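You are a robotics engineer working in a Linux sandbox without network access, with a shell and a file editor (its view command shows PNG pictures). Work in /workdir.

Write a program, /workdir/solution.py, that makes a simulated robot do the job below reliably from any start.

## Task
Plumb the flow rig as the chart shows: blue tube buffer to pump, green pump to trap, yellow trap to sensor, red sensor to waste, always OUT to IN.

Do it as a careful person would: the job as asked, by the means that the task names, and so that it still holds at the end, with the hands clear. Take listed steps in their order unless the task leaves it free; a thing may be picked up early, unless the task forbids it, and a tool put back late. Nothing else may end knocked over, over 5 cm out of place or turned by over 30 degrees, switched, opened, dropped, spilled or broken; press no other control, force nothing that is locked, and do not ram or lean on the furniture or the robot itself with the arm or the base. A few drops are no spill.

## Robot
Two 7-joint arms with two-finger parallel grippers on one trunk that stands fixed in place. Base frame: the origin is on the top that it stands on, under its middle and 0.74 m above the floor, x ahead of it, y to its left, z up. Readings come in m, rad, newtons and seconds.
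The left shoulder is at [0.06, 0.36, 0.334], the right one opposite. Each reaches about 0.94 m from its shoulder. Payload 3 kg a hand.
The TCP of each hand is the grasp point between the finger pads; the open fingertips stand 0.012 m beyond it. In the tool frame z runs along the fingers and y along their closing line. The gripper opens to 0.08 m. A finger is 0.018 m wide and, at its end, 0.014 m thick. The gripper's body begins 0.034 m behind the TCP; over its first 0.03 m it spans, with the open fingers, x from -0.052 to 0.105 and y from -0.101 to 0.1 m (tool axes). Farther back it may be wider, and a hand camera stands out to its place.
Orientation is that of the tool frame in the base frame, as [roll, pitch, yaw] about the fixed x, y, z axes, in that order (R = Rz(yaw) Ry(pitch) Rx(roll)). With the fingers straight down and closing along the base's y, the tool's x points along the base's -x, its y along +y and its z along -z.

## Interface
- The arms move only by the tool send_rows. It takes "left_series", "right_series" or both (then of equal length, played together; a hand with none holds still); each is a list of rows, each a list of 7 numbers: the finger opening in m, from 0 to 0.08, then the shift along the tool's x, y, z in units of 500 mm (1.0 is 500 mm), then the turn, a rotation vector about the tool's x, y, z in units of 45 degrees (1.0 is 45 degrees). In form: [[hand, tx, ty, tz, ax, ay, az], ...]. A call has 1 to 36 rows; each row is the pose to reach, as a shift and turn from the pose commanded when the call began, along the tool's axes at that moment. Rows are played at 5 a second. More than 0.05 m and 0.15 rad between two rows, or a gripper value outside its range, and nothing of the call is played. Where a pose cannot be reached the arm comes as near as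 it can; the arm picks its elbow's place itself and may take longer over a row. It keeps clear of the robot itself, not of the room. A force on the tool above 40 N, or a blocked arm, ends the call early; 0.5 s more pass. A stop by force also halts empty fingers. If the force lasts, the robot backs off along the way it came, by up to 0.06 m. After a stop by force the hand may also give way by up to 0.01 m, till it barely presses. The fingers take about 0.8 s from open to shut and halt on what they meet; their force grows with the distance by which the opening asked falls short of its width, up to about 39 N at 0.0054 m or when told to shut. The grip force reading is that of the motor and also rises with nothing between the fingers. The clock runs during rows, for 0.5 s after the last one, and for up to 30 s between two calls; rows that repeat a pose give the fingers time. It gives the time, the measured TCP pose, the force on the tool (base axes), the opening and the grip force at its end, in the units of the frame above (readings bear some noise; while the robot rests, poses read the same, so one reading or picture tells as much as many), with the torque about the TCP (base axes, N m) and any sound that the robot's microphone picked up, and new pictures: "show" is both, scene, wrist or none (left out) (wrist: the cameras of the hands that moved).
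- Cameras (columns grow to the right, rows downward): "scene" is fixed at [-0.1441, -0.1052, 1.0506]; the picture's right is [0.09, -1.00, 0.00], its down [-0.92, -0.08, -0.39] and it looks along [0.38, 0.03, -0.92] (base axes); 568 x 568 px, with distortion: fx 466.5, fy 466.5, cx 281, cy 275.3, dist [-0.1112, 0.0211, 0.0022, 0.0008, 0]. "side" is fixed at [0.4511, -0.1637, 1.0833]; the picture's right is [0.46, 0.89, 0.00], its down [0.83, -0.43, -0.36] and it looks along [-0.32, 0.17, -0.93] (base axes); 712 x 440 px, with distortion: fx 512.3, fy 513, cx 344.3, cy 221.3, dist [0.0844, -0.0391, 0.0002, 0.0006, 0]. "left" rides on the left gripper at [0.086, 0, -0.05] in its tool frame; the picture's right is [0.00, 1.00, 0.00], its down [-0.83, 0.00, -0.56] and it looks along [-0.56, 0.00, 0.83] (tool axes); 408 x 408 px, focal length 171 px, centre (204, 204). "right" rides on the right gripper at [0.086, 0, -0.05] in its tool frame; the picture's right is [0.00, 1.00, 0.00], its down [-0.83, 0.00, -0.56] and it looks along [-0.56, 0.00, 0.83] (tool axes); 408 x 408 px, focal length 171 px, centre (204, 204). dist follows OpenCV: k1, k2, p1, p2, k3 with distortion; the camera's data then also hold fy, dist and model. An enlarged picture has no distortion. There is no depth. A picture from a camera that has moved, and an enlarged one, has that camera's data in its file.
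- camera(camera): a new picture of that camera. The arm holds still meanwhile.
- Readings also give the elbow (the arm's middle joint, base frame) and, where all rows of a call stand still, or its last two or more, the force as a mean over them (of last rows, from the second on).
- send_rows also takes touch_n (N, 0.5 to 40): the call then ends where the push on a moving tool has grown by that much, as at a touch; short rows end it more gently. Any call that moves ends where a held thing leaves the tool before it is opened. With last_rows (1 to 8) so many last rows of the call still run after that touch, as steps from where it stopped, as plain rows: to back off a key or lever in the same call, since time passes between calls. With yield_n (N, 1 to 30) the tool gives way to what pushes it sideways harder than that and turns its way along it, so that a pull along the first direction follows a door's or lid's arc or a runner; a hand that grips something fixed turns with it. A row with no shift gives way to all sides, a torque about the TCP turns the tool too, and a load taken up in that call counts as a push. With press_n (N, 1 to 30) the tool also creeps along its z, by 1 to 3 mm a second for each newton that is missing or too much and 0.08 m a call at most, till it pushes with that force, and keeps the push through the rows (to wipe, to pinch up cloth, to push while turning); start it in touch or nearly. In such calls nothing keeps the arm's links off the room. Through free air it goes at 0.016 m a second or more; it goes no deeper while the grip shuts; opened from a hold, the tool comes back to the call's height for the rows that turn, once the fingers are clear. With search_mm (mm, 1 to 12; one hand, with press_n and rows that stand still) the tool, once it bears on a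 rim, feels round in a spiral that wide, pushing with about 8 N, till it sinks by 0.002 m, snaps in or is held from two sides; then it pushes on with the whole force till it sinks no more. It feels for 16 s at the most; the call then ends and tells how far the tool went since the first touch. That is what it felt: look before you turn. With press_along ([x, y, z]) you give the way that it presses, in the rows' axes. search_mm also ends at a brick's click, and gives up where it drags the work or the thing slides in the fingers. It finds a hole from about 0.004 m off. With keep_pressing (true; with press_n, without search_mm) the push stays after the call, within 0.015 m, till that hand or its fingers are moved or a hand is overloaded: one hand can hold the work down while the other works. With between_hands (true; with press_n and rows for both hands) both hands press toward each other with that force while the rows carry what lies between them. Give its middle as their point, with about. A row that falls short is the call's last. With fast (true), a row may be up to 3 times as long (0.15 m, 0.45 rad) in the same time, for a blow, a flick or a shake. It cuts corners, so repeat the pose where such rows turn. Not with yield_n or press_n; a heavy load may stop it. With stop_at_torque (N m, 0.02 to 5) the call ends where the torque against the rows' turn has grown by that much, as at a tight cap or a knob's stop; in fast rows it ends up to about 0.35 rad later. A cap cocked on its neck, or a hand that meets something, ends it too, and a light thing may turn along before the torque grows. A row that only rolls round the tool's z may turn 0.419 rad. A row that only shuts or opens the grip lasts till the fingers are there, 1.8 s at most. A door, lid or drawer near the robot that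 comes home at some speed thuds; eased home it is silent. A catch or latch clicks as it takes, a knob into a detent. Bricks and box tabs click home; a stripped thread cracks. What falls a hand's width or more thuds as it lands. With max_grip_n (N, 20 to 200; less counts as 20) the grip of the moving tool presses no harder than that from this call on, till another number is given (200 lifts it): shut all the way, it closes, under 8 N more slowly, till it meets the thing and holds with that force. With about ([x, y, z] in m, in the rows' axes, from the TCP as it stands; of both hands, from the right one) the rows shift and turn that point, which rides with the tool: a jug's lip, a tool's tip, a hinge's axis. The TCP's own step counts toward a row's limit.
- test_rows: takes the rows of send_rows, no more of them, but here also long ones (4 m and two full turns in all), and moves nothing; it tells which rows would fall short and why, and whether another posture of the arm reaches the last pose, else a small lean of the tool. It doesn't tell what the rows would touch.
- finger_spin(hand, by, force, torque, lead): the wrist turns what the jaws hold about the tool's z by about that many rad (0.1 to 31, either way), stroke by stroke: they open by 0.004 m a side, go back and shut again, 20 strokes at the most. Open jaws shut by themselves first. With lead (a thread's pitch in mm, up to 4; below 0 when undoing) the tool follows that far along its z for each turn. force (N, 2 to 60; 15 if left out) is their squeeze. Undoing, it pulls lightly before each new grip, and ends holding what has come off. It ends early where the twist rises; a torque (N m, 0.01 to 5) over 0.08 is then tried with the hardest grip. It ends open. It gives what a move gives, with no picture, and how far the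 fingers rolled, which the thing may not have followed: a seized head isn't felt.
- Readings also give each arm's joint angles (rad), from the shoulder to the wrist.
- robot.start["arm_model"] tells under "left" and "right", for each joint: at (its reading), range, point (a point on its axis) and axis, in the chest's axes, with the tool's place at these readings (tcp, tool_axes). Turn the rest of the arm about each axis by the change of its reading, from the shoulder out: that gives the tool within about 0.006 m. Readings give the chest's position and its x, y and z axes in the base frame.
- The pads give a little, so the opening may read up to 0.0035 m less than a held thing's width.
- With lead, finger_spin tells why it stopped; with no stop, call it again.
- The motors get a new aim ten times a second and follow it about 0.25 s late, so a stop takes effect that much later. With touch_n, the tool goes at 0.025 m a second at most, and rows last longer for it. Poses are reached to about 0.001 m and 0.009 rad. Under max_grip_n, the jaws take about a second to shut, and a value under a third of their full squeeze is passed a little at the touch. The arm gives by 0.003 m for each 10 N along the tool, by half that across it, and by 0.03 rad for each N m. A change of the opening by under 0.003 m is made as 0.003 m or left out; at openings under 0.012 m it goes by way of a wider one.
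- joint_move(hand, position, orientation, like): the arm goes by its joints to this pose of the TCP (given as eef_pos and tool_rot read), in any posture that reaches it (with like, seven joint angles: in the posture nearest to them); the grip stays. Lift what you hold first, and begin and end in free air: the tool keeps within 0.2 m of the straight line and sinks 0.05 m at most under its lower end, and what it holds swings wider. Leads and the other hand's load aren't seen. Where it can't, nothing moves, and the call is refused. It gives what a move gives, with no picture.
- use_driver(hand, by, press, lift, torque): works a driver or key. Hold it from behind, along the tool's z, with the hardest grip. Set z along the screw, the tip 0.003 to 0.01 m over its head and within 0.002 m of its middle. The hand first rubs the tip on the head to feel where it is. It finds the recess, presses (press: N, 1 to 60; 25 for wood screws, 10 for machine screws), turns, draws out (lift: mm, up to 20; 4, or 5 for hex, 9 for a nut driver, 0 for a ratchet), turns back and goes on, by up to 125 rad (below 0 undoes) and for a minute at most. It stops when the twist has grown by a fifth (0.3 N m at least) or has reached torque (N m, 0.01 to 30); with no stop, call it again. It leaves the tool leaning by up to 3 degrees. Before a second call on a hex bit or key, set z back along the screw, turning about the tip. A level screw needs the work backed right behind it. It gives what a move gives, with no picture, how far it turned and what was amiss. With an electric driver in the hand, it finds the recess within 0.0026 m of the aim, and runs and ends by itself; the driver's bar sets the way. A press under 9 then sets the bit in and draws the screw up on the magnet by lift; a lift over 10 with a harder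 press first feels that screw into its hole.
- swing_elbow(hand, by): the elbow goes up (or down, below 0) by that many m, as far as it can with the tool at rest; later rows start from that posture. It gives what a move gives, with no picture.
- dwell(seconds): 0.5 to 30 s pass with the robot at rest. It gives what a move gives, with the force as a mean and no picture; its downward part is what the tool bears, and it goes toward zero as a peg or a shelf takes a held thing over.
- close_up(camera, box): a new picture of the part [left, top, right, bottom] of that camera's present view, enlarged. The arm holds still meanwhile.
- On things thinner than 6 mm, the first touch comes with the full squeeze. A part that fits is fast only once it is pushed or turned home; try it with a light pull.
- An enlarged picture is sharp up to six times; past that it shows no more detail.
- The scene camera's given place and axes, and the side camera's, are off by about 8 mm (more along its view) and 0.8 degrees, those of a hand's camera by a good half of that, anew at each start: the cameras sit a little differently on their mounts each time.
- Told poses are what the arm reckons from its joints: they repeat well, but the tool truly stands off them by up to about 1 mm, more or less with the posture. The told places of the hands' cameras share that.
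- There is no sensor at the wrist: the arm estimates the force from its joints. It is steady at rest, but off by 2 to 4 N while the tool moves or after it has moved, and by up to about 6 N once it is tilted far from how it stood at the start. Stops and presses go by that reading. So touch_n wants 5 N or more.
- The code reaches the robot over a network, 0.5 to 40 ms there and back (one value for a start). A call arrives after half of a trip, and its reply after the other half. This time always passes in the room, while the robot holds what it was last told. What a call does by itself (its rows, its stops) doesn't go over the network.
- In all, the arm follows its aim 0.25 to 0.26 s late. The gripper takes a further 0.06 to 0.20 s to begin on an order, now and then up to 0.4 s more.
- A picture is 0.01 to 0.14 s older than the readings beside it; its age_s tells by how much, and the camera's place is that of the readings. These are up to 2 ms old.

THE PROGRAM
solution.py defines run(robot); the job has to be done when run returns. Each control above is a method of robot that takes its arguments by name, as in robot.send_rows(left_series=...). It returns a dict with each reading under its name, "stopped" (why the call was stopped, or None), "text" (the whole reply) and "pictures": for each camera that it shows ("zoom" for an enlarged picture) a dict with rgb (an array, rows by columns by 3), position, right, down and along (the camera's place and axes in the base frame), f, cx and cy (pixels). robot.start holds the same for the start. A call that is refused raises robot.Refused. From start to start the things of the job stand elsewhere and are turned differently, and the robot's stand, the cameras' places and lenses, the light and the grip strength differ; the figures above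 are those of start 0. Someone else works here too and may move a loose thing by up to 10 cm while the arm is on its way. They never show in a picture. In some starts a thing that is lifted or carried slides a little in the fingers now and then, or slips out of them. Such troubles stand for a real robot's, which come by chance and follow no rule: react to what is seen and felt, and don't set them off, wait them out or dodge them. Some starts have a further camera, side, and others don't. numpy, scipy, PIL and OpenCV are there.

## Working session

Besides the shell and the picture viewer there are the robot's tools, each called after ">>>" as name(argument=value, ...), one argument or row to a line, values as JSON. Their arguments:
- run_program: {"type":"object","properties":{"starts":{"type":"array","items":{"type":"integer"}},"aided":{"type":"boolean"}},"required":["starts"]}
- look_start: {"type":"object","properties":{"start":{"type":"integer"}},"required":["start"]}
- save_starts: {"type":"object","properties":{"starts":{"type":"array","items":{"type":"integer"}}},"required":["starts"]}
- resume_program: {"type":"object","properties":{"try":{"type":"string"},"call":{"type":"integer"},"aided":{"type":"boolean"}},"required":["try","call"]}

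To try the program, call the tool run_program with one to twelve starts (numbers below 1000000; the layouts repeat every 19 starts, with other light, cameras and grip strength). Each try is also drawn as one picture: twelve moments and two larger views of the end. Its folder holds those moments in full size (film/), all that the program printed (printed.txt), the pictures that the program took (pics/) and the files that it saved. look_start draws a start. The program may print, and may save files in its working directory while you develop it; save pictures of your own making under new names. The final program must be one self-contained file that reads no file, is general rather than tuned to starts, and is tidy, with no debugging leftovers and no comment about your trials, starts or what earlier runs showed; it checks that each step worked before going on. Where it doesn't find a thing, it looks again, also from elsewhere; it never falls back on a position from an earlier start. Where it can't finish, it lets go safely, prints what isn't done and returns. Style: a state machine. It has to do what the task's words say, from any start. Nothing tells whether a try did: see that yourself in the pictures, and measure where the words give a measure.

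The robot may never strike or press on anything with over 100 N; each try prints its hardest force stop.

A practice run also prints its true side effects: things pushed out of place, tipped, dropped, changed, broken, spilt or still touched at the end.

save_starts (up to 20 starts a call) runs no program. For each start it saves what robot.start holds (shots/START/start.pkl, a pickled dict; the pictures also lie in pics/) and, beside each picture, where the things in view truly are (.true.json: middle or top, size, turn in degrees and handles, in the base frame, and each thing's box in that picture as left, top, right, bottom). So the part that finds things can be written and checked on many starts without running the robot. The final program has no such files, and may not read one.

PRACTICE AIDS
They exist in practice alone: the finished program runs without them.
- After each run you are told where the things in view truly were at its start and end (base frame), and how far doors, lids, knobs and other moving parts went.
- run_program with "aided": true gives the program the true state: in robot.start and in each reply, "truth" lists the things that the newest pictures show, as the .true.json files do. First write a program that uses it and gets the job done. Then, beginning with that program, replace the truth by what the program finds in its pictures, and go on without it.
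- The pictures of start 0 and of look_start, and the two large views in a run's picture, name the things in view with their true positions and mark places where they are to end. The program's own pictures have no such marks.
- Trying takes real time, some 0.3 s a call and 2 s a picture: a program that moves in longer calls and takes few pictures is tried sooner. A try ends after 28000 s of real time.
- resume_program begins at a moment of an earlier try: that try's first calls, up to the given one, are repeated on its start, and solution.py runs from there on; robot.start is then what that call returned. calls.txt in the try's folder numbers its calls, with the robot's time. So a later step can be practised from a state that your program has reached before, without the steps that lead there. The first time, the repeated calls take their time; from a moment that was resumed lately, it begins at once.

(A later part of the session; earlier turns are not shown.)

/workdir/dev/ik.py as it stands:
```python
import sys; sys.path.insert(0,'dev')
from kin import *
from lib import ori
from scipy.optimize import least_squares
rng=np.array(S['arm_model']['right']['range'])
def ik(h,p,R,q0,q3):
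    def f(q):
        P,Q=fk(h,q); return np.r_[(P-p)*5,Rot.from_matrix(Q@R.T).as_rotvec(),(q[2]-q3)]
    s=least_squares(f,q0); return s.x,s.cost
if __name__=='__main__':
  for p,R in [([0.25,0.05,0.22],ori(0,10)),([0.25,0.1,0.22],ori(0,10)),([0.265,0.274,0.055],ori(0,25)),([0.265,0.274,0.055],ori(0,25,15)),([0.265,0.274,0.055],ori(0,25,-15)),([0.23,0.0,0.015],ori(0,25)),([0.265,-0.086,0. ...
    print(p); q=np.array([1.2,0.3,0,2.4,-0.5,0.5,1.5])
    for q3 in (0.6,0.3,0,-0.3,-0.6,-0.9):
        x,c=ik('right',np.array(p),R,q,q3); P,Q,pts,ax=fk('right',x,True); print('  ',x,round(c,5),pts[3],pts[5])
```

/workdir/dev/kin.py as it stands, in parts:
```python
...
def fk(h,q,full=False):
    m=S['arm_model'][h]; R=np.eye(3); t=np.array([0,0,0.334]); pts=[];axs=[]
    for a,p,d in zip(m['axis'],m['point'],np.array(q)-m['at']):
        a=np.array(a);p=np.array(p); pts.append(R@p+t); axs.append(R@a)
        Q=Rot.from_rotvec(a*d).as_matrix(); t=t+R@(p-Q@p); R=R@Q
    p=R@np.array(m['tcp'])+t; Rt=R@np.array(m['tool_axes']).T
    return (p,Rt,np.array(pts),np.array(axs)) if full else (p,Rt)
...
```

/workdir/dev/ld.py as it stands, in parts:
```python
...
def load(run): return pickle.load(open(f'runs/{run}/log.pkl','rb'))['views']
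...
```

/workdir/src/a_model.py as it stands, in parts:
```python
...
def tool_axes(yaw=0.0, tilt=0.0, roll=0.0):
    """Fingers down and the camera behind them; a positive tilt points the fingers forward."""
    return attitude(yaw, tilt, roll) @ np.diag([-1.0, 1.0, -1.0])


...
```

View /workdir/runs/014_start0/film.png

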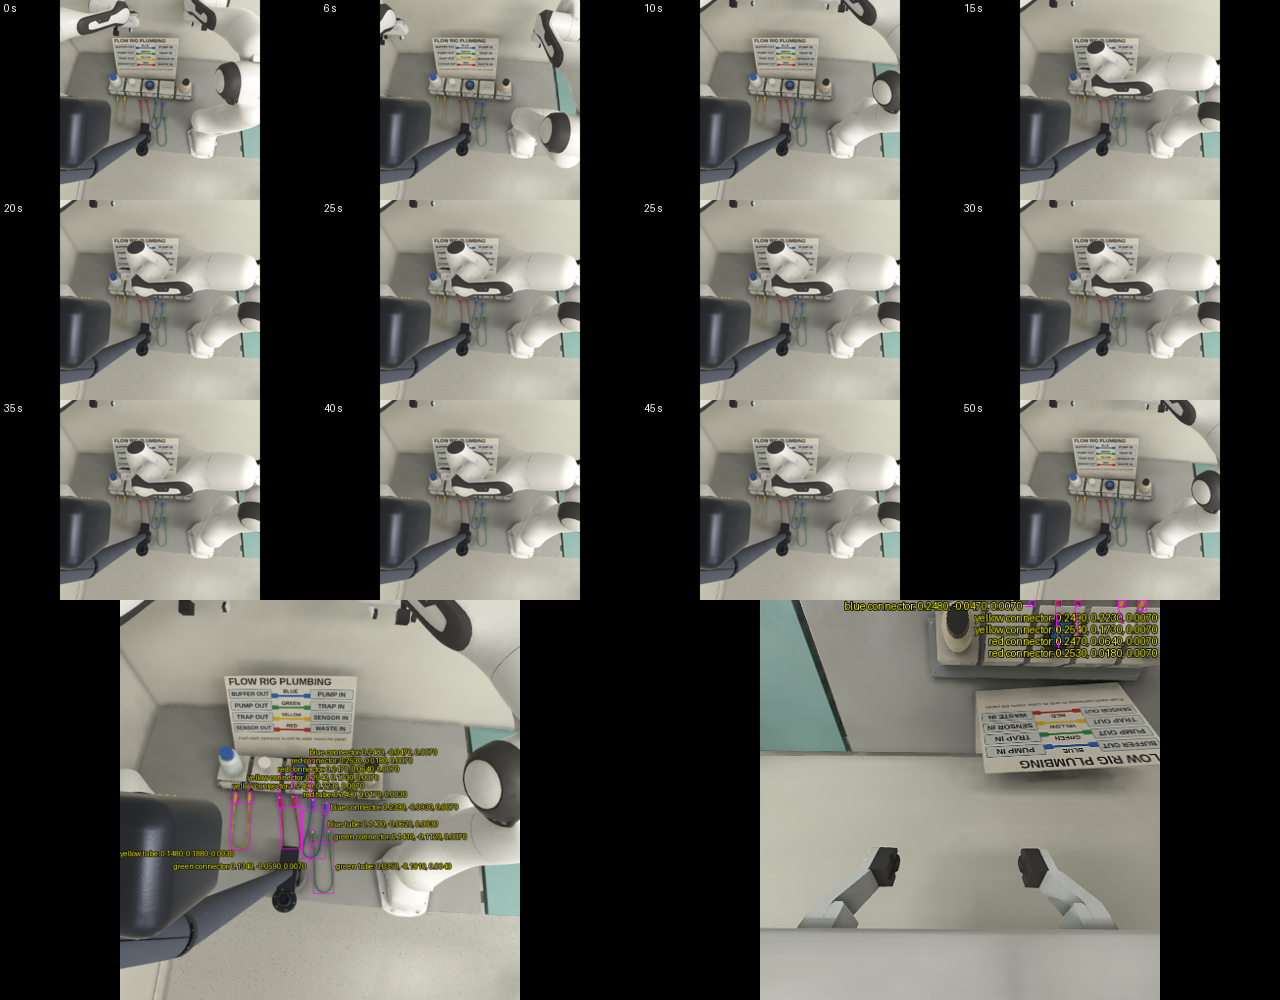

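```bash
cd /workdir; python3 - <<'E'
import pickle
o=pickle.load(open('runs/014_start0/log.pkl','rb'))
for tilt in (14,20,26):
  for y in (-0.17,0.274):
    for r in (0,10,-10):
        print(tilt,y,r,o['plug',tilt,y,r][28:])
print(o['pick',20,0,0.14,-0.14], o['pick',26,0,0.17,-0.14],o['pick',26,0,0.14,-0.08])
print(o['pick',26,0,0.17,0.05], o['pick',26,0,0.17,-0.02])
E
python3 - <<'E'
import json,glob,pickle,numpy as np
import sys
for s in range(19):
    t=json.load(open(glob.glob(f'/workdir/shots/{s}/pics/*scene*.true.json')[0]))
    if s==0: print(str(t)[:900])
    th=t if isinstance(t,list) else t.get('things',t)
    out=[]
    for c in ('blue','green','yellow','red'):
        cs=[x for x in th if x['name']==c+' connector']
        out.append(c[0]+' '+' '.join(f"({x['centre'][0]:.3f},{x['centre'][1]:+.3f},{(x['yaw']+90+180)%360-180:+.0f})" for x in cs))
    print(s,' | '.join(out))
E
```

```text
14 -0.17 0  row 3, 4 (row 3: joint 3, 4 at its end (1 is at the shoulder); short by 0.021 m and 0.0 rad; another posture of the arm reaches the last pose)
14 -0.17 10  row 2, 3, 4 (row 2: joint 4 at its end (1 is at the shoulder); short by 0.062 m and 0.052 rad; another posture of the arm reaches the last pose)
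14 -0.17 -10 
14 0.274 0  row 2, 3 (row 2: the arm would meet the robot's body; short by 0.017 m and 0.0 rad; another posture of the arm reaches the last pose)
14 0.274 10  row 2, 3 (row 2: the arm would meet the robot's body; short by 0.006 m and 0.0 rad; another posture of the arm reaches the last pose)
14 0.274 -10  row 2, 3, 4 (row 2: the arm would meet the robot's body; short by 0.028 m and 0.017 rad; no clear posture reaches the last pose from here; it does with the tool turned by [0.017, 0.262, -0.052] rad about the base axes)
20 -0.17 0  row 2, 3, 4 (row 2: joint 3, 4 at its end (1 is at the shoulder); short by 0.02 m and 0.0 rad; another posture of the arm reaches the last pose)
20 -0.17 10  row 2, 3, 4 (row 2: joint 3, 4 at its end (1 is at the shoulder); short by 0.071 m and 0.052 rad; another posture of the arm reaches the last pose)
20 -0.17 -10 
20 0.274 0  row 2, 3, 4 (row 2: the arm would meet the robot's body; short by 0.02 m and 0.0 rad; another posture of the arm reaches the last pose)
20 0.274 10  row 2, 3 (row 2: the arm would meet the robot's body; short by 0.007 m and 0.0 rad; another posture of the arm reaches the last pose)
20 0.274 -10  row 2, 3, 4 (row 2: the arm would meet the other arm; short by 0.029 m and 0.017 rad; no clear posture reaches the last pose from here; it does with the tool turned by [0.017, 0.262, -0.035] rad about the base axes)
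26 -0.17 0  row 2, 3, 4 (row 2: joint 3, 4 at its end (1 is at the shoulder); short by 0.024 m and 0.017 rad; another posture of the arm reaches the last pose)
26 -0.17 10  row 2, 3, 4 (row 2: joint 3, 4 at its end (1 is at the shoulder); short by 0.068 m and 0.052 rad; another posture of the arm reaches the last pose)
26 -0.17 -10 
26 0.274 0  row 2, 3, 4 (row 2: the arm would meet the robot's body; short by 0.021 m and 0.0 rad; no clear posture reaches the last pose from here; it does with the tool turned by [0.0, 0.262, 0.0] rad about the base axes)
26 0.274 10  row 2, 3 (row 2: the arm would meet the robot's body; short by 0.008 m and 0.0 rad; another posture of the arm reaches the last pose)
26 0.274 -10  row 2, 3, 4 (row 2: the arm would meet the other arm; short by 0.038 m and 0.035 rad; no clear posture reaches the last pose from here; it does with the tool turned by [0.175, 0.175, 0.052] rad about the base axes)
right hand would fall short: row 2 (row 2: joint 4 at its end (1 is at the shoulder); short by 0.03 m and 0.07 rad; another posture of the arm reaches the last pose) every row is in reach every row is in reach
right hand would fall short: row 3 (row 3: the arm would meet the robot's body; short by 0.022 m and 0.0 rad; another posture of the arm reaches the last pose) right hand would fall short: row 2, 3 (row 2: the arm would meet the robot's body; short by 0.014 m and 0.07 rad; no clear posture reaches the last pose from here; it does with the tool turned by [0.0, 0.262, 0.0] rad about the base axes)
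{'time_s': 0.0, 'things': [{'name': 'yellow tube', 'centre': [0.148, 0.188, 0.003], 'corners': [[0.235, 0.171, 0.007], [0.231, 0.221, 0.007], [0.079, 0.196, 0.002], [0.084, 0.162, 0.002]], 'top_z': 0.007, 'box': [157, 288, 184, 354]}, {'name': 'yellow connector', 'centre': [0.249, 0.223, 0.007], 'size': [0.013, 0.013, 0.042], 'yaw': -84.0, 'tilt': 90, 'foot_top_z': [0.0, 0.013], 'box': [160, 273, 167, 289]}, {'name': 'yellow connector', 'centre': [0.254, 0.173, 0.007], 'size': [0.013, 0.013, 0.042], 'yaw': -84.0, 'tilt': 90, 'foot_top_z': [0.0, 0.013], 'box': [181, 273, 187, 289]}, {'name': 'red tube', 'centre': [0.149, 0.017, 0.003], 'corners': [[0.235, 0.013, 0.007], [0.229, 0.059, 0.007], [0.079, 0.02, 0.002], [0.087, -0.014, 0.002]], 'top_z': 0.007, 'box': [228, 293, 256, 353]}, {'name': 'red connector', 'centre': [0.247, 0.064, 0.007], 'size': [0.013, 0.013, 0.042], 'yaw': -75.0, 't
0 b (0.248,-0.047,-2) (0.239,-0.093,-4) | g (0.134,-0.059,+10) (0.141,-0.112,+8) | y (0.249,+0.223,+6) (0.254,+0.173,+6) | r (0.247,+0.064,+15) (0.253,+0.018,+15)
1 b (0.260,-0.076,-27) (0.237,-0.121,-27) | g (0.215,-0.199,+2) (0.217,-0.249,+2) | y (0.142,+0.193,+30) (0.170,+0.155,+33) | r (0.232,+0.041,-33) (0.204,-0.001,-33)
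2 b (0.238,-0.027,-34) (0.209,-0.068,-33) | g (0.162,-0.155,+0) (0.163,-0.205,+0) | y (0.131,+0.192,-18) (0.115,+0.145,-18) | r (0.214,+0.067,+19) (0.231,+0.014,+20)
3 b (0.225,-0.030,+23) (0.244,-0.076,+23) | g (0.170,-0.092,+23) (0.190,-0.138,+24) | y (0.151,+0.167,-9) (0.164,+0.122,-2) | r (0.218,+0.208,+16) (0.230,+0.159,+15)
4 b (0.170,-0.073,+9) (0.177,-0.122,+9) | g (0.170,-0.166,-2) (0.169,-0.216,-2) | y (0.259,+0.204,+2) (0.261,+0.154,+2) | r (0.193,+0.059,+35) (0.221,+0.018,+35)
5 b (0.216,-0.059,-4) (0.213,-0.109,-4) | g (0.145,-0.123,+22) (0.164,-0.169,+22) | y (0.179,+0.173,+17) (0.195,+0.126,+17) | r (0.242,+0.188,+28) (0.265,+0.143,+28)
6 b (0.179,-0.079,+1) (0.180,-0.129,+1) | g (0.255,-0.138,-34) (0.228,-0.179,-34) | y (0.157,+0.195,+33) (0.185,+0.154,+31) | r (0.216,+0.074,-9) (0.187,+0.024,-9)
7 b (0.239,+0.041,-2) (0.237,-0.009,-2) | g (0.228,-0.165,-38) (0.197,-0.204,-38) | y (0.189,+0.176,-15) (0.177,+0.128,-15) | r (0.167,+0.081,-20) (0.149,+0.035,-21)
8 b (0.262,-0.002,-15) (0.249,-0.051,-15) | g (0.159,-0.136,-11) (0.149,-0.185,-11) | y (0.104,+0.180,-14) (0.092,+0.131,-14) | r (0.217,+0.116,+8) (0.225,+0.067,+8)
9 b (0.195,-0.022,+33) (0.222,-0.064,+33) | g (0.185,-0.195,-10) (0.176,-0.244,-10) | y (0.126,+0.165,-5) (0.124,+0.117,-2) | r (0.203,+0.080,-38) (0.172,+0.040,-38)
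10 b (0.221,-0.057,-32) (0.195,-0.099,-37) | g (0.248,-0.203,-16) (0.234,-0.251,-16) | y (0.225,+0.185,+34) (0.255,+0.145,+35) | r (0.177,+0.071,-20) (0.165,+0.057,-7)
11 b (0.140,-0.018,+27) (0.162,-0.063,+27) | g (0.246,-0.130,-20) (0.229,-0.177,-20) | y (0.165,+0.233,+36) (0.194,+0.194,+37) | r (0.204,+0.102,-36) (0.174,+0.059,-35)
12 b (0.154,-0.046,+32) (0.180,-0.088,+32) | g (0.240,-0.234,-22) (0.221,-0.281,-22) | y (0.215,+0.185,-5) (0.210,+0.135,-5) | r (0.217,+0.077,+30) (0.242,+0.033,+30)
13 b (0.250,-0.016,-14) (0.233,-0.063,-15) | g (0.188,-0.158,-27) (0.166,-0.203,-27) | y (0.254,+0.206,+2) (0.255,+0.156,+2) | r (0.229,+0.076,+21) (0.257,+0.026,+24)
14 b (0.151,-0.053,+24) (0.171,-0.099,+24) | g (0.239,-0.110,-5) (0.235,-0.160,-5) | y (0.175,+0.243,+18) (0.182,+0.199,+20) | r (0.223,+0.161,-5) (0.230,+0.109,-1)
15 b (0.228,-0.082,-9) (0.220,-0.131,-9) | g (0.097,-0.139,+21) (0.114,-0.186,+21) | y (0.229,+0.199,+17) (0.238,+0.149,+16) | r (0.200,+0.053,-28) (0.185,+0.009,-25)
16 b (0.223,+0.057,-20) (0.206,+0.010,-20) | g (0.243,-0.196,-16) (0.230,-0.244,-16) | y (0.174,+0.243,+13) (0.181,+0.200,+15) | r (0.250,+0.175,-6) (0.244,+0.126,-7)
17 b (0.250,-0.030,+12) (0.260,-0.079,+12) | g (0.162,-0.125,+23) (0.181,-0.171,+23) | y (0.135,+0.224,+33) (0.162,+0.182,+33) | r (0.262,+0.062,-21) (0.244,+0.015,-21)
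18 b (0.146,-0.036,+35) (0.175,-0.077,+35) | g (0.207,-0.201,-34) (0.179,-0.242,-34) | y (0.117,+0.181,+10) (0.125,+0.132,+10) | r (0.222,+0.113,+30) (0.247,+0.070,+30)
```

```bash
cd /workdir; cat > /tmp/k.py <<'E'
import sys; sys.path.insert(0,'dev')
from ik import *
exec(open('src/a_model.py').read())
print(rng.T)
for p,R,n in [([0.238,y,z],tool_axes(0,t,r),(t,r)) for y,z,t,r in [(-0.086,.055,20,0),(-0.086,.075,20,0),(-0.138,.055,20,0),(-0.138,.055,16,-8),(-0.138,.075,16,-8),(-0.138,.055,26,-10),(-0.138,.075,26,-10),(-0.138,.075,20,-15),(-0.1,.0155,20,0),(-0.12,.0155,20,0),(-0.1,.06,20,0),(-0.1,.15,0,0),(-0.1,.24,-20,0)]]:
    q=np.array([1.2,0.0,0,2.8,-0.5,0.7,1.5]); p=np.array(p)
    P7=p-0.21*R[:,2]; print(p,n,round(np.linalg.norm(P7-[0.06,-0.36,0.334]),3))
    for q3 in (0,):
        x,c=ik('right',p,R,q,q3); P,Q,pts,ax=fk('right',x,True); print('     ',x,round(c,5),pts[3])
E
python3 /tmp/k.py; cat dev/t2.py dev/ld.py dev/sh.py dev/vw.py
```

```text
[[-2.862 -1.728 -2.862  0.105 -2.862 -0.576 -3.648]
 [ 2.862  1.728  2.862  3.037  2.862  3.124  2.077]]
[ 0.238 -0.086  0.055] (20, 0) 0.305
      [ 0.906  0.147 -0.     2.797 -1.653  0.274  2.533] 0.0 [ 0.139 -0.259  0.635]
[ 0.238 -0.086  0.075] (20, 0) 0.3
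      [ 0.906  0.056 -0.     2.847 -1.507  0.273  2.38 ] 0.0 [ 0.122 -0.281  0.645]
[ 0.238 -0.138  0.055] (20, 0) 0.259
      [ 0.787  0.091  0.     2.884 -1.896  0.259  2.663] 0.0 [ 0.138 -0.281  0.641]
[ 0.238 -0.138  0.055] (16, -8) 0.29
      [ 0.82   0.076 -0.     2.914 -1.369  0.305  2.186] 0.0 [ 0.133 -0.282  0.643]
[ 0.238 -0.138  0.075] (16, -8) 0.285
      [ 0.837 -0.03   0.     2.966 -1.196  0.323  2.022] 0.0 [ 0.109 -0.306  0.652]
[ 0.238 -0.138  0.055] (26, -10) 0.288
      [ 0.948  0.078  0.     2.904 -1.5    0.47   2.45 ] 0.0 [ 0.122 -0.273  0.643]
[ 0.238 -0.138  0.075] (26, -10) 0.282
      [ 0.954 -0.023  0.     2.947 -1.383  0.479  2.326] 0.0 [ 0.104 -0.299  0.652]
[ 0.238 -0.138  0.075] (20, -15) 0.305
      [ 0.96  -0.016 -0.     2.933 -1.078  0.496  2.035] 0.0 [ 0.104 -0.297  0.651]
[ 0.238 -0.1    0.015] (20, 0) 0.306
      [ 0.897  0.303  0.     2.726 -1.949  0.292  2.831] 0.0 [ 0.168 -0.225  0.611]
[ 0.238 -0.12   0.015] (20, 0) 0.289
      [ 0.861  0.288  0.     2.758 -2.042  0.295  2.89 ] 0.0 [ 0.17  -0.232  0.614]
[ 0.238 -0.1    0.06 ] (20, 0) 0.291
      [ 0.875  0.108  0.     2.835 -1.681  0.267  2.529] 0.0 [ 0.134 -0.271  0.639]
[ 0.238 -0.1    0.15 ] (0, 0) 0.316
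      [ 0.97  -0.326  0.     2.989 -0.     0.479  0.97 ] 0.0 [ 0.047 -0.379  0.66 ]
[ 0.238 -0.1    0.24 ] (-20, 0) 0.375
      [ 0.84  -0.454 -0.     2.76   0.291  1.092  0.672] 0.0 [ 0.017 -0.408  0.654]
exec(open('dev/ld.py').read())
ims=[]
for run in ('013_start0','013_start2','013_start3','013_start6'):
    for i,v in enumerate(load(run)):
        if v['state']!='carry': continue
        P=Pose(v['pos'],v['axes']); h=P@Pose(*v['held']); T=true_conns(v)
        if not T: continue
        t=min(T,key=lambda t:np.linalg.norm(t.centre-h.position))
        print(run,i,v['colour'],(t.centre-h.position)@h.axes*1000,'pitch',round(pitch_of(t.axis)),round(pitch_of(h.axes[:,0])),'head',round(heading_of(t.axis)))
        V=mk(v); im=bgr(V); draw(im,V,Connector(h.position,h.axes[:,0]),(255,0,255)); im=im[::-1,::-1].copy(); cv2.putText(im,f'{run[9:]} {i}',(4,30),0,1,(0,0,255),2); ims.append(im)
mont(ims[:35],'v/a.png',230,7)
import sys,pickle,time,glob; sys.path.insert(0,'dev')
exec(open('src/a_model.py').read()+open('src/b_see.py').read()+open('src/c_plan.py').read()+open('src/d_move.py').read())
from mont import mont
np.set_printoptions(precision=1,suppress=True,linewidth=190)
def load(run): return pickle.load(open(f'runs/{run}/log.pkl','rb'))['views']
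def mk(v,mount=None):
    return View(dict(v,rgb=cv2.imdecode(v['png'],1)[...,::-1]),v['axes'],v['mount'] if mount is None else mount,v['white'])
def true_conns(v,colour=None):
    out=[]
    for t in v['truth'] or []:
        if t['name']==(colour or v['colour'])+' connector':
            out.append(Connector(np.array(t['centre']),attitude(t['yaw']+90,t['tilt']-90)[:,0]))
    return out
def bgr(V): return (V.rgb[...,::-1]*255).clip(0,255).astype(np.uint8).copy()
def draw(im,V,c,col):
    px=grid(np.arange(408.),np.arange(408.)).reshape(-1,2)
    m=(outline_distance(V,c,px)<0).reshape(408,408).T.astype(np.uint8)
    cv2.drawContours(im,cv2.findContours(m,cv2.RETR_LIST,cv2.CHAIN_APPROX_NONE)[0],-1,col,1)
import sys,re
f=f'runs/{sys.argv[1]}/dev.txt'; a=int(sys.argv[2]); b=int(sys.argv[3]); mode=sys.argv[4] if len(sys.argv)>4 else ''
n=0;st=''
for l in open(f):
    l=l.rstrip(); m=re.match(r'\s+#(\d+)',l)
    if m: n=int(m[1])
    if not l.startswith(' '): st=l.split()[0]
    if not a<=n<=b: continue
    if 'cpu' in l or l.startswith(('CHOOSE_','HOVER','SURVEY')): continue
    if m and 'view' in l and st not in('CARRY','ALIGN','SEEK','HOVER'): continue
    if m and 'view' not in l and st in('SEEK','SURVEY','INSPECT','FIND_THE_RIG') and 'short' not in l and 'stopped' not in l and 'heard' not in l and 'f' not in mode: continue
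    if 'test no' in l and 't' not in mode: continue
    l=re.sub(r' +',' ',l).replace('hand out of reach, approached as far as the arm can','SHORT').replace('the commanded pose is now the measured one','').replace(' tube in','').replace("(the readings are from after the stop)",'').replace('send ','').replace("['touch_n']",'T').replace("['press_n']",'P').replace('tool went since the first touch','went')
    l=re.sub(r'(stops so far|hardest press)[^|]*','',l); l=re.sub(r' ey \S+','',l)
    print(l[:250])
import sys,pickle,cv2,numpy as np
sys.path.insert(0,'dev')
from mont import mont
L=pickle.load(open(f'runs/{sys.argv[1]}/log.pkl','rb'))['views']
size,cols=int(sys.argv[2]),int(sys.argv[3])
sel=[]
for a in sys.argv[4:]:
    if a.isdigit(): sel.append(int(a))
    elif ':' in a and a[0].isdigit(): sel+=list(range(*[int(x) for x in a.split(':')]))
    else:
        st,*r=a.split(':'); r=[int(x) for x in r]
        sel+=[i for i,v in enumerate(L) if v['state']==st][slice(*r) if r else slice(None)]
ims=[]
for i in sel:
    v=L[i]; im=cv2.imdecode(v['png'],1)[::-1,::-1].copy()
    cv2.putText(im,f"{i} #{v['n']} {v['state']} {v['cam'][0]} p{v['port']}",(4,20),0,0.7,(0,0,255),2); ims.append(im)
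mont(ims,'v/a.png',size,cols)
```

```bash
cd /workdir; for s in 0 2 3 6; do echo == $s; grep -h ' ey ' runs/013_start$s/dev.txt | awk '{for(i=1;i<=NF;i++) if($i=="ey"){v=$(i+1); if(v<0)v=-v; if(v>0.44) print substr($0,1,230)}}' | head -8; done; python3 dev/t2.py
```

```text
== 0
    #256 339.1 send r  p [0.2508 0.0191 0.2902] [ 0.1  0.2 -0. ] F [-1.9, 0.5, 0.5] w 0.08 q3 -1.059 ey -0.445 hardest press of base, trunk or arm so far: 31 N | stops so far: 25, the hardest at 40 N
== 2
    #163 252.1 send l  p [ 0.2501 -0.0201  0.29  ] [0.1 0.1 0.1] F [-0.6, 0.5, 1.4] w 0.08 q3 -1.059 ey 0.4429 stops so far: 1, the hardest at 40 N
== 3
    #207 196.1 send r  p [0.2505 0.0199 0.2897] [ 0.3 -0.3 -0. ] F [-0.2, 1.1, 0.4] w 0.0799 q3 -1.031 ey -0.4401 
    #271 277.9 send r  p [0.2494 0.0194 0.2892] [0.3 0.3 0.2] F [-0.5, -0.3, -1.3] w 0.0799 q3 -1.045 ey -0.4429 
    #571 611.8 send l  p [ 0.2498 -0.0204  0.2905] [-0.3  0.2 -0. ] F [-0.7, 0.9, 1.4] w 0.0799 q3 -1.051 ey 0.4419 stops so far: 1
    #587 642.3 send r  p [0.2496 0.019  0.2913] [0.  0.1 0.2] F [0.8, 1.4, 0.4] w 0.0799 q3 2.023 ey -0.452 stops so far: 1
    #661 752.1 send r  p [ 0.16   -0.1095  0.1251] [-4.4 22.9 -0.5] F [0.0, 1.0, -1.4] w 0.0357 q3 1.819 ey -0.4448 right hand out of reach, approached as far as the arm can: row 2 (row 2: joint 2, 4 at its end (1 is at the should
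    #676 773.4 send r  p [ 0.1601 -0.1109  0.1187] [-4.2 22.7 -0.4] F [0.5, 0.2, 0.0] w 0.0351 q3 1.831 ey -0.4441 right hand out of reach, approached as far as the arm can: row 2 (row 2: joint 4 at its end (1 is at the shoulder);
    #937 1155.5 send l  p [0.2111 0.1221 0.1222] [-4.3 -0.1  0. ] F [-0.5, 1.1, 0.3] w 0.0325 q3 -1.066 ey 0.451 stops so far: 1
    #1010 1290.4 send l  p [ 0.2378 -0.0087  0.2069] [ 42.7 -21.1  -2.5] F [-1.6, 0.7, 0.0] w 0.0799 q3 -1.454 ey 0.512 left hand out of reach, approached as far as the arm can: row 23 (row 23: joint 2, 7 at its end (1 is at the s
== 6
    #1 3.0 send l  p [0.4195 0.3995 0.4198] [-0. -0. -0.] F [-0.6, -1.4, -2.1] w 0.08 q3 -0.536 ey 0.4869 
013_start0 15 blue [-1.2  0.3  0.3] pitch 0 0 head 0
013_start0 21 green [1.1 0.3 0.5] pitch 2 0 head 0
013_start0 27 green [-7.9  0.8  0.6] pitch -2 0 head 0
013_start0 28 green [-7.2  0.5  0.5] pitch -3 0 head 0
013_start0 44 green [-1.1  0.7  0.1] pitch 0 0 head 0
013_start0 50 yellow [ 0.1  0.6 -0.3] pitch 0 0 head 0
013_start2 15 blue [-0.2 -0.3  0.9] pitch 0 0 head -6
013_start2 16 blue [0.5 0.3 0.4] pitch 0 0 head -3
013_start2 17 blue [ 5.7 -0.5 -0.4] pitch 0 0 head -1
013_start2 23 blue [ 1.3 -0.2  1.4] pitch 4 0 head -177
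013_start2 29 green [ 2.3 -0.2  0.3] pitch 0 0 head 0
013_start2 55 green [-0.4 -0.4  2.2] pitch -13 0 head 14
013_start2 56 green [-2.  -0.1  2.1] pitch -24 0 head 29
013_start2 77 green [0.1 0.1 1.7] pitch -5 0 head 1
013_start2 109 green [ 6.  -0.7  1.2] pitch -4 0 head 3
013_start2 175 yellow [-0.9 -0.1  4.1] pitch -9 0 head 0
013_start2 176 yellow [-0.6  0.3  3.5] pitch -8 0 head 0
013_start2 187 yellow [ 1.5 -0.2  1.9] pitch -9 0 head 179
013_start2 188 yellow [1.2 0.1 1.7] pitch -9 0 head 178
013_start2 189 yellow [ 2.3  0.3 -0.1] pitch -2 0 head 180
013_start2 205 yellow [ 0.1 -0.1  0.8] pitch 2 0 head 180
013_start2 221 red [-0.1  0.2  0. ] pitch 0 0 head 180
013_start3 90 blue [-0.4 -0.1  0.4] pitch -3 0 head 179
013_start3 114 green [-1.3 -1.2  0.1] pitch 0 0 head 0
013_start3 130 green [-3.  -0.9  0.8] pitch -7 0 head -4
013_start3 131 green [-2.6 -1.3  1.4] pitch -6 0 head -4
013_start3 132 green [ 5.7 -0.6  1.2] pitch -6 0 head 0
013_start3 184 yellow [ 1.9 -1.3  0.7] pitch -1 0 head 0
013_start3 199 yellow [-2.3 -0.8 -5.2] pitch -39 0 head 7
013_start3 200 yellow [-6.7 -0.4 -7.1] pitch -66 0 head 10
013_start3 211 yellow [ 0.2 -0.2  1.8] pitch -9 0 head 1
013_start3 212 yellow [ 0.1 -1.   2. ] pitch -4 0 head 1
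013_start3 222 green [-0.1 -0.8  0.1] pitch 2 0 head 4
013_start3 233 red [ 2.9 -0.3  0.2] pitch -4 0 head -2
013_start3 278 red [ 0.1 -0.5  0.4] pitch 0 0 head 1
013_start3 313 yellow [ 0.  -0.2  1.1] pitch -5 0 head -1
013_start3 314 yellow [-0.3 -0.6  1.9] pitch -5 0 head -1
013_start3 315 yellow [-0.8 -0.4  1.6] pitch -7 0 head -1
013_start3 316 yellow [-0.3 -1.1  2.1] pitch -4 0 head 0
013_start3 317 yellow [-1.1 -0.5  1.2] pitch -7 0 head -1
013_start3 318 yellow [-1.8 -0.4  2. ] pitch -5 0 head -1
013_start6 20 blue [-0.2 -0.4 -0.1] pitch 0 0 head 1
```

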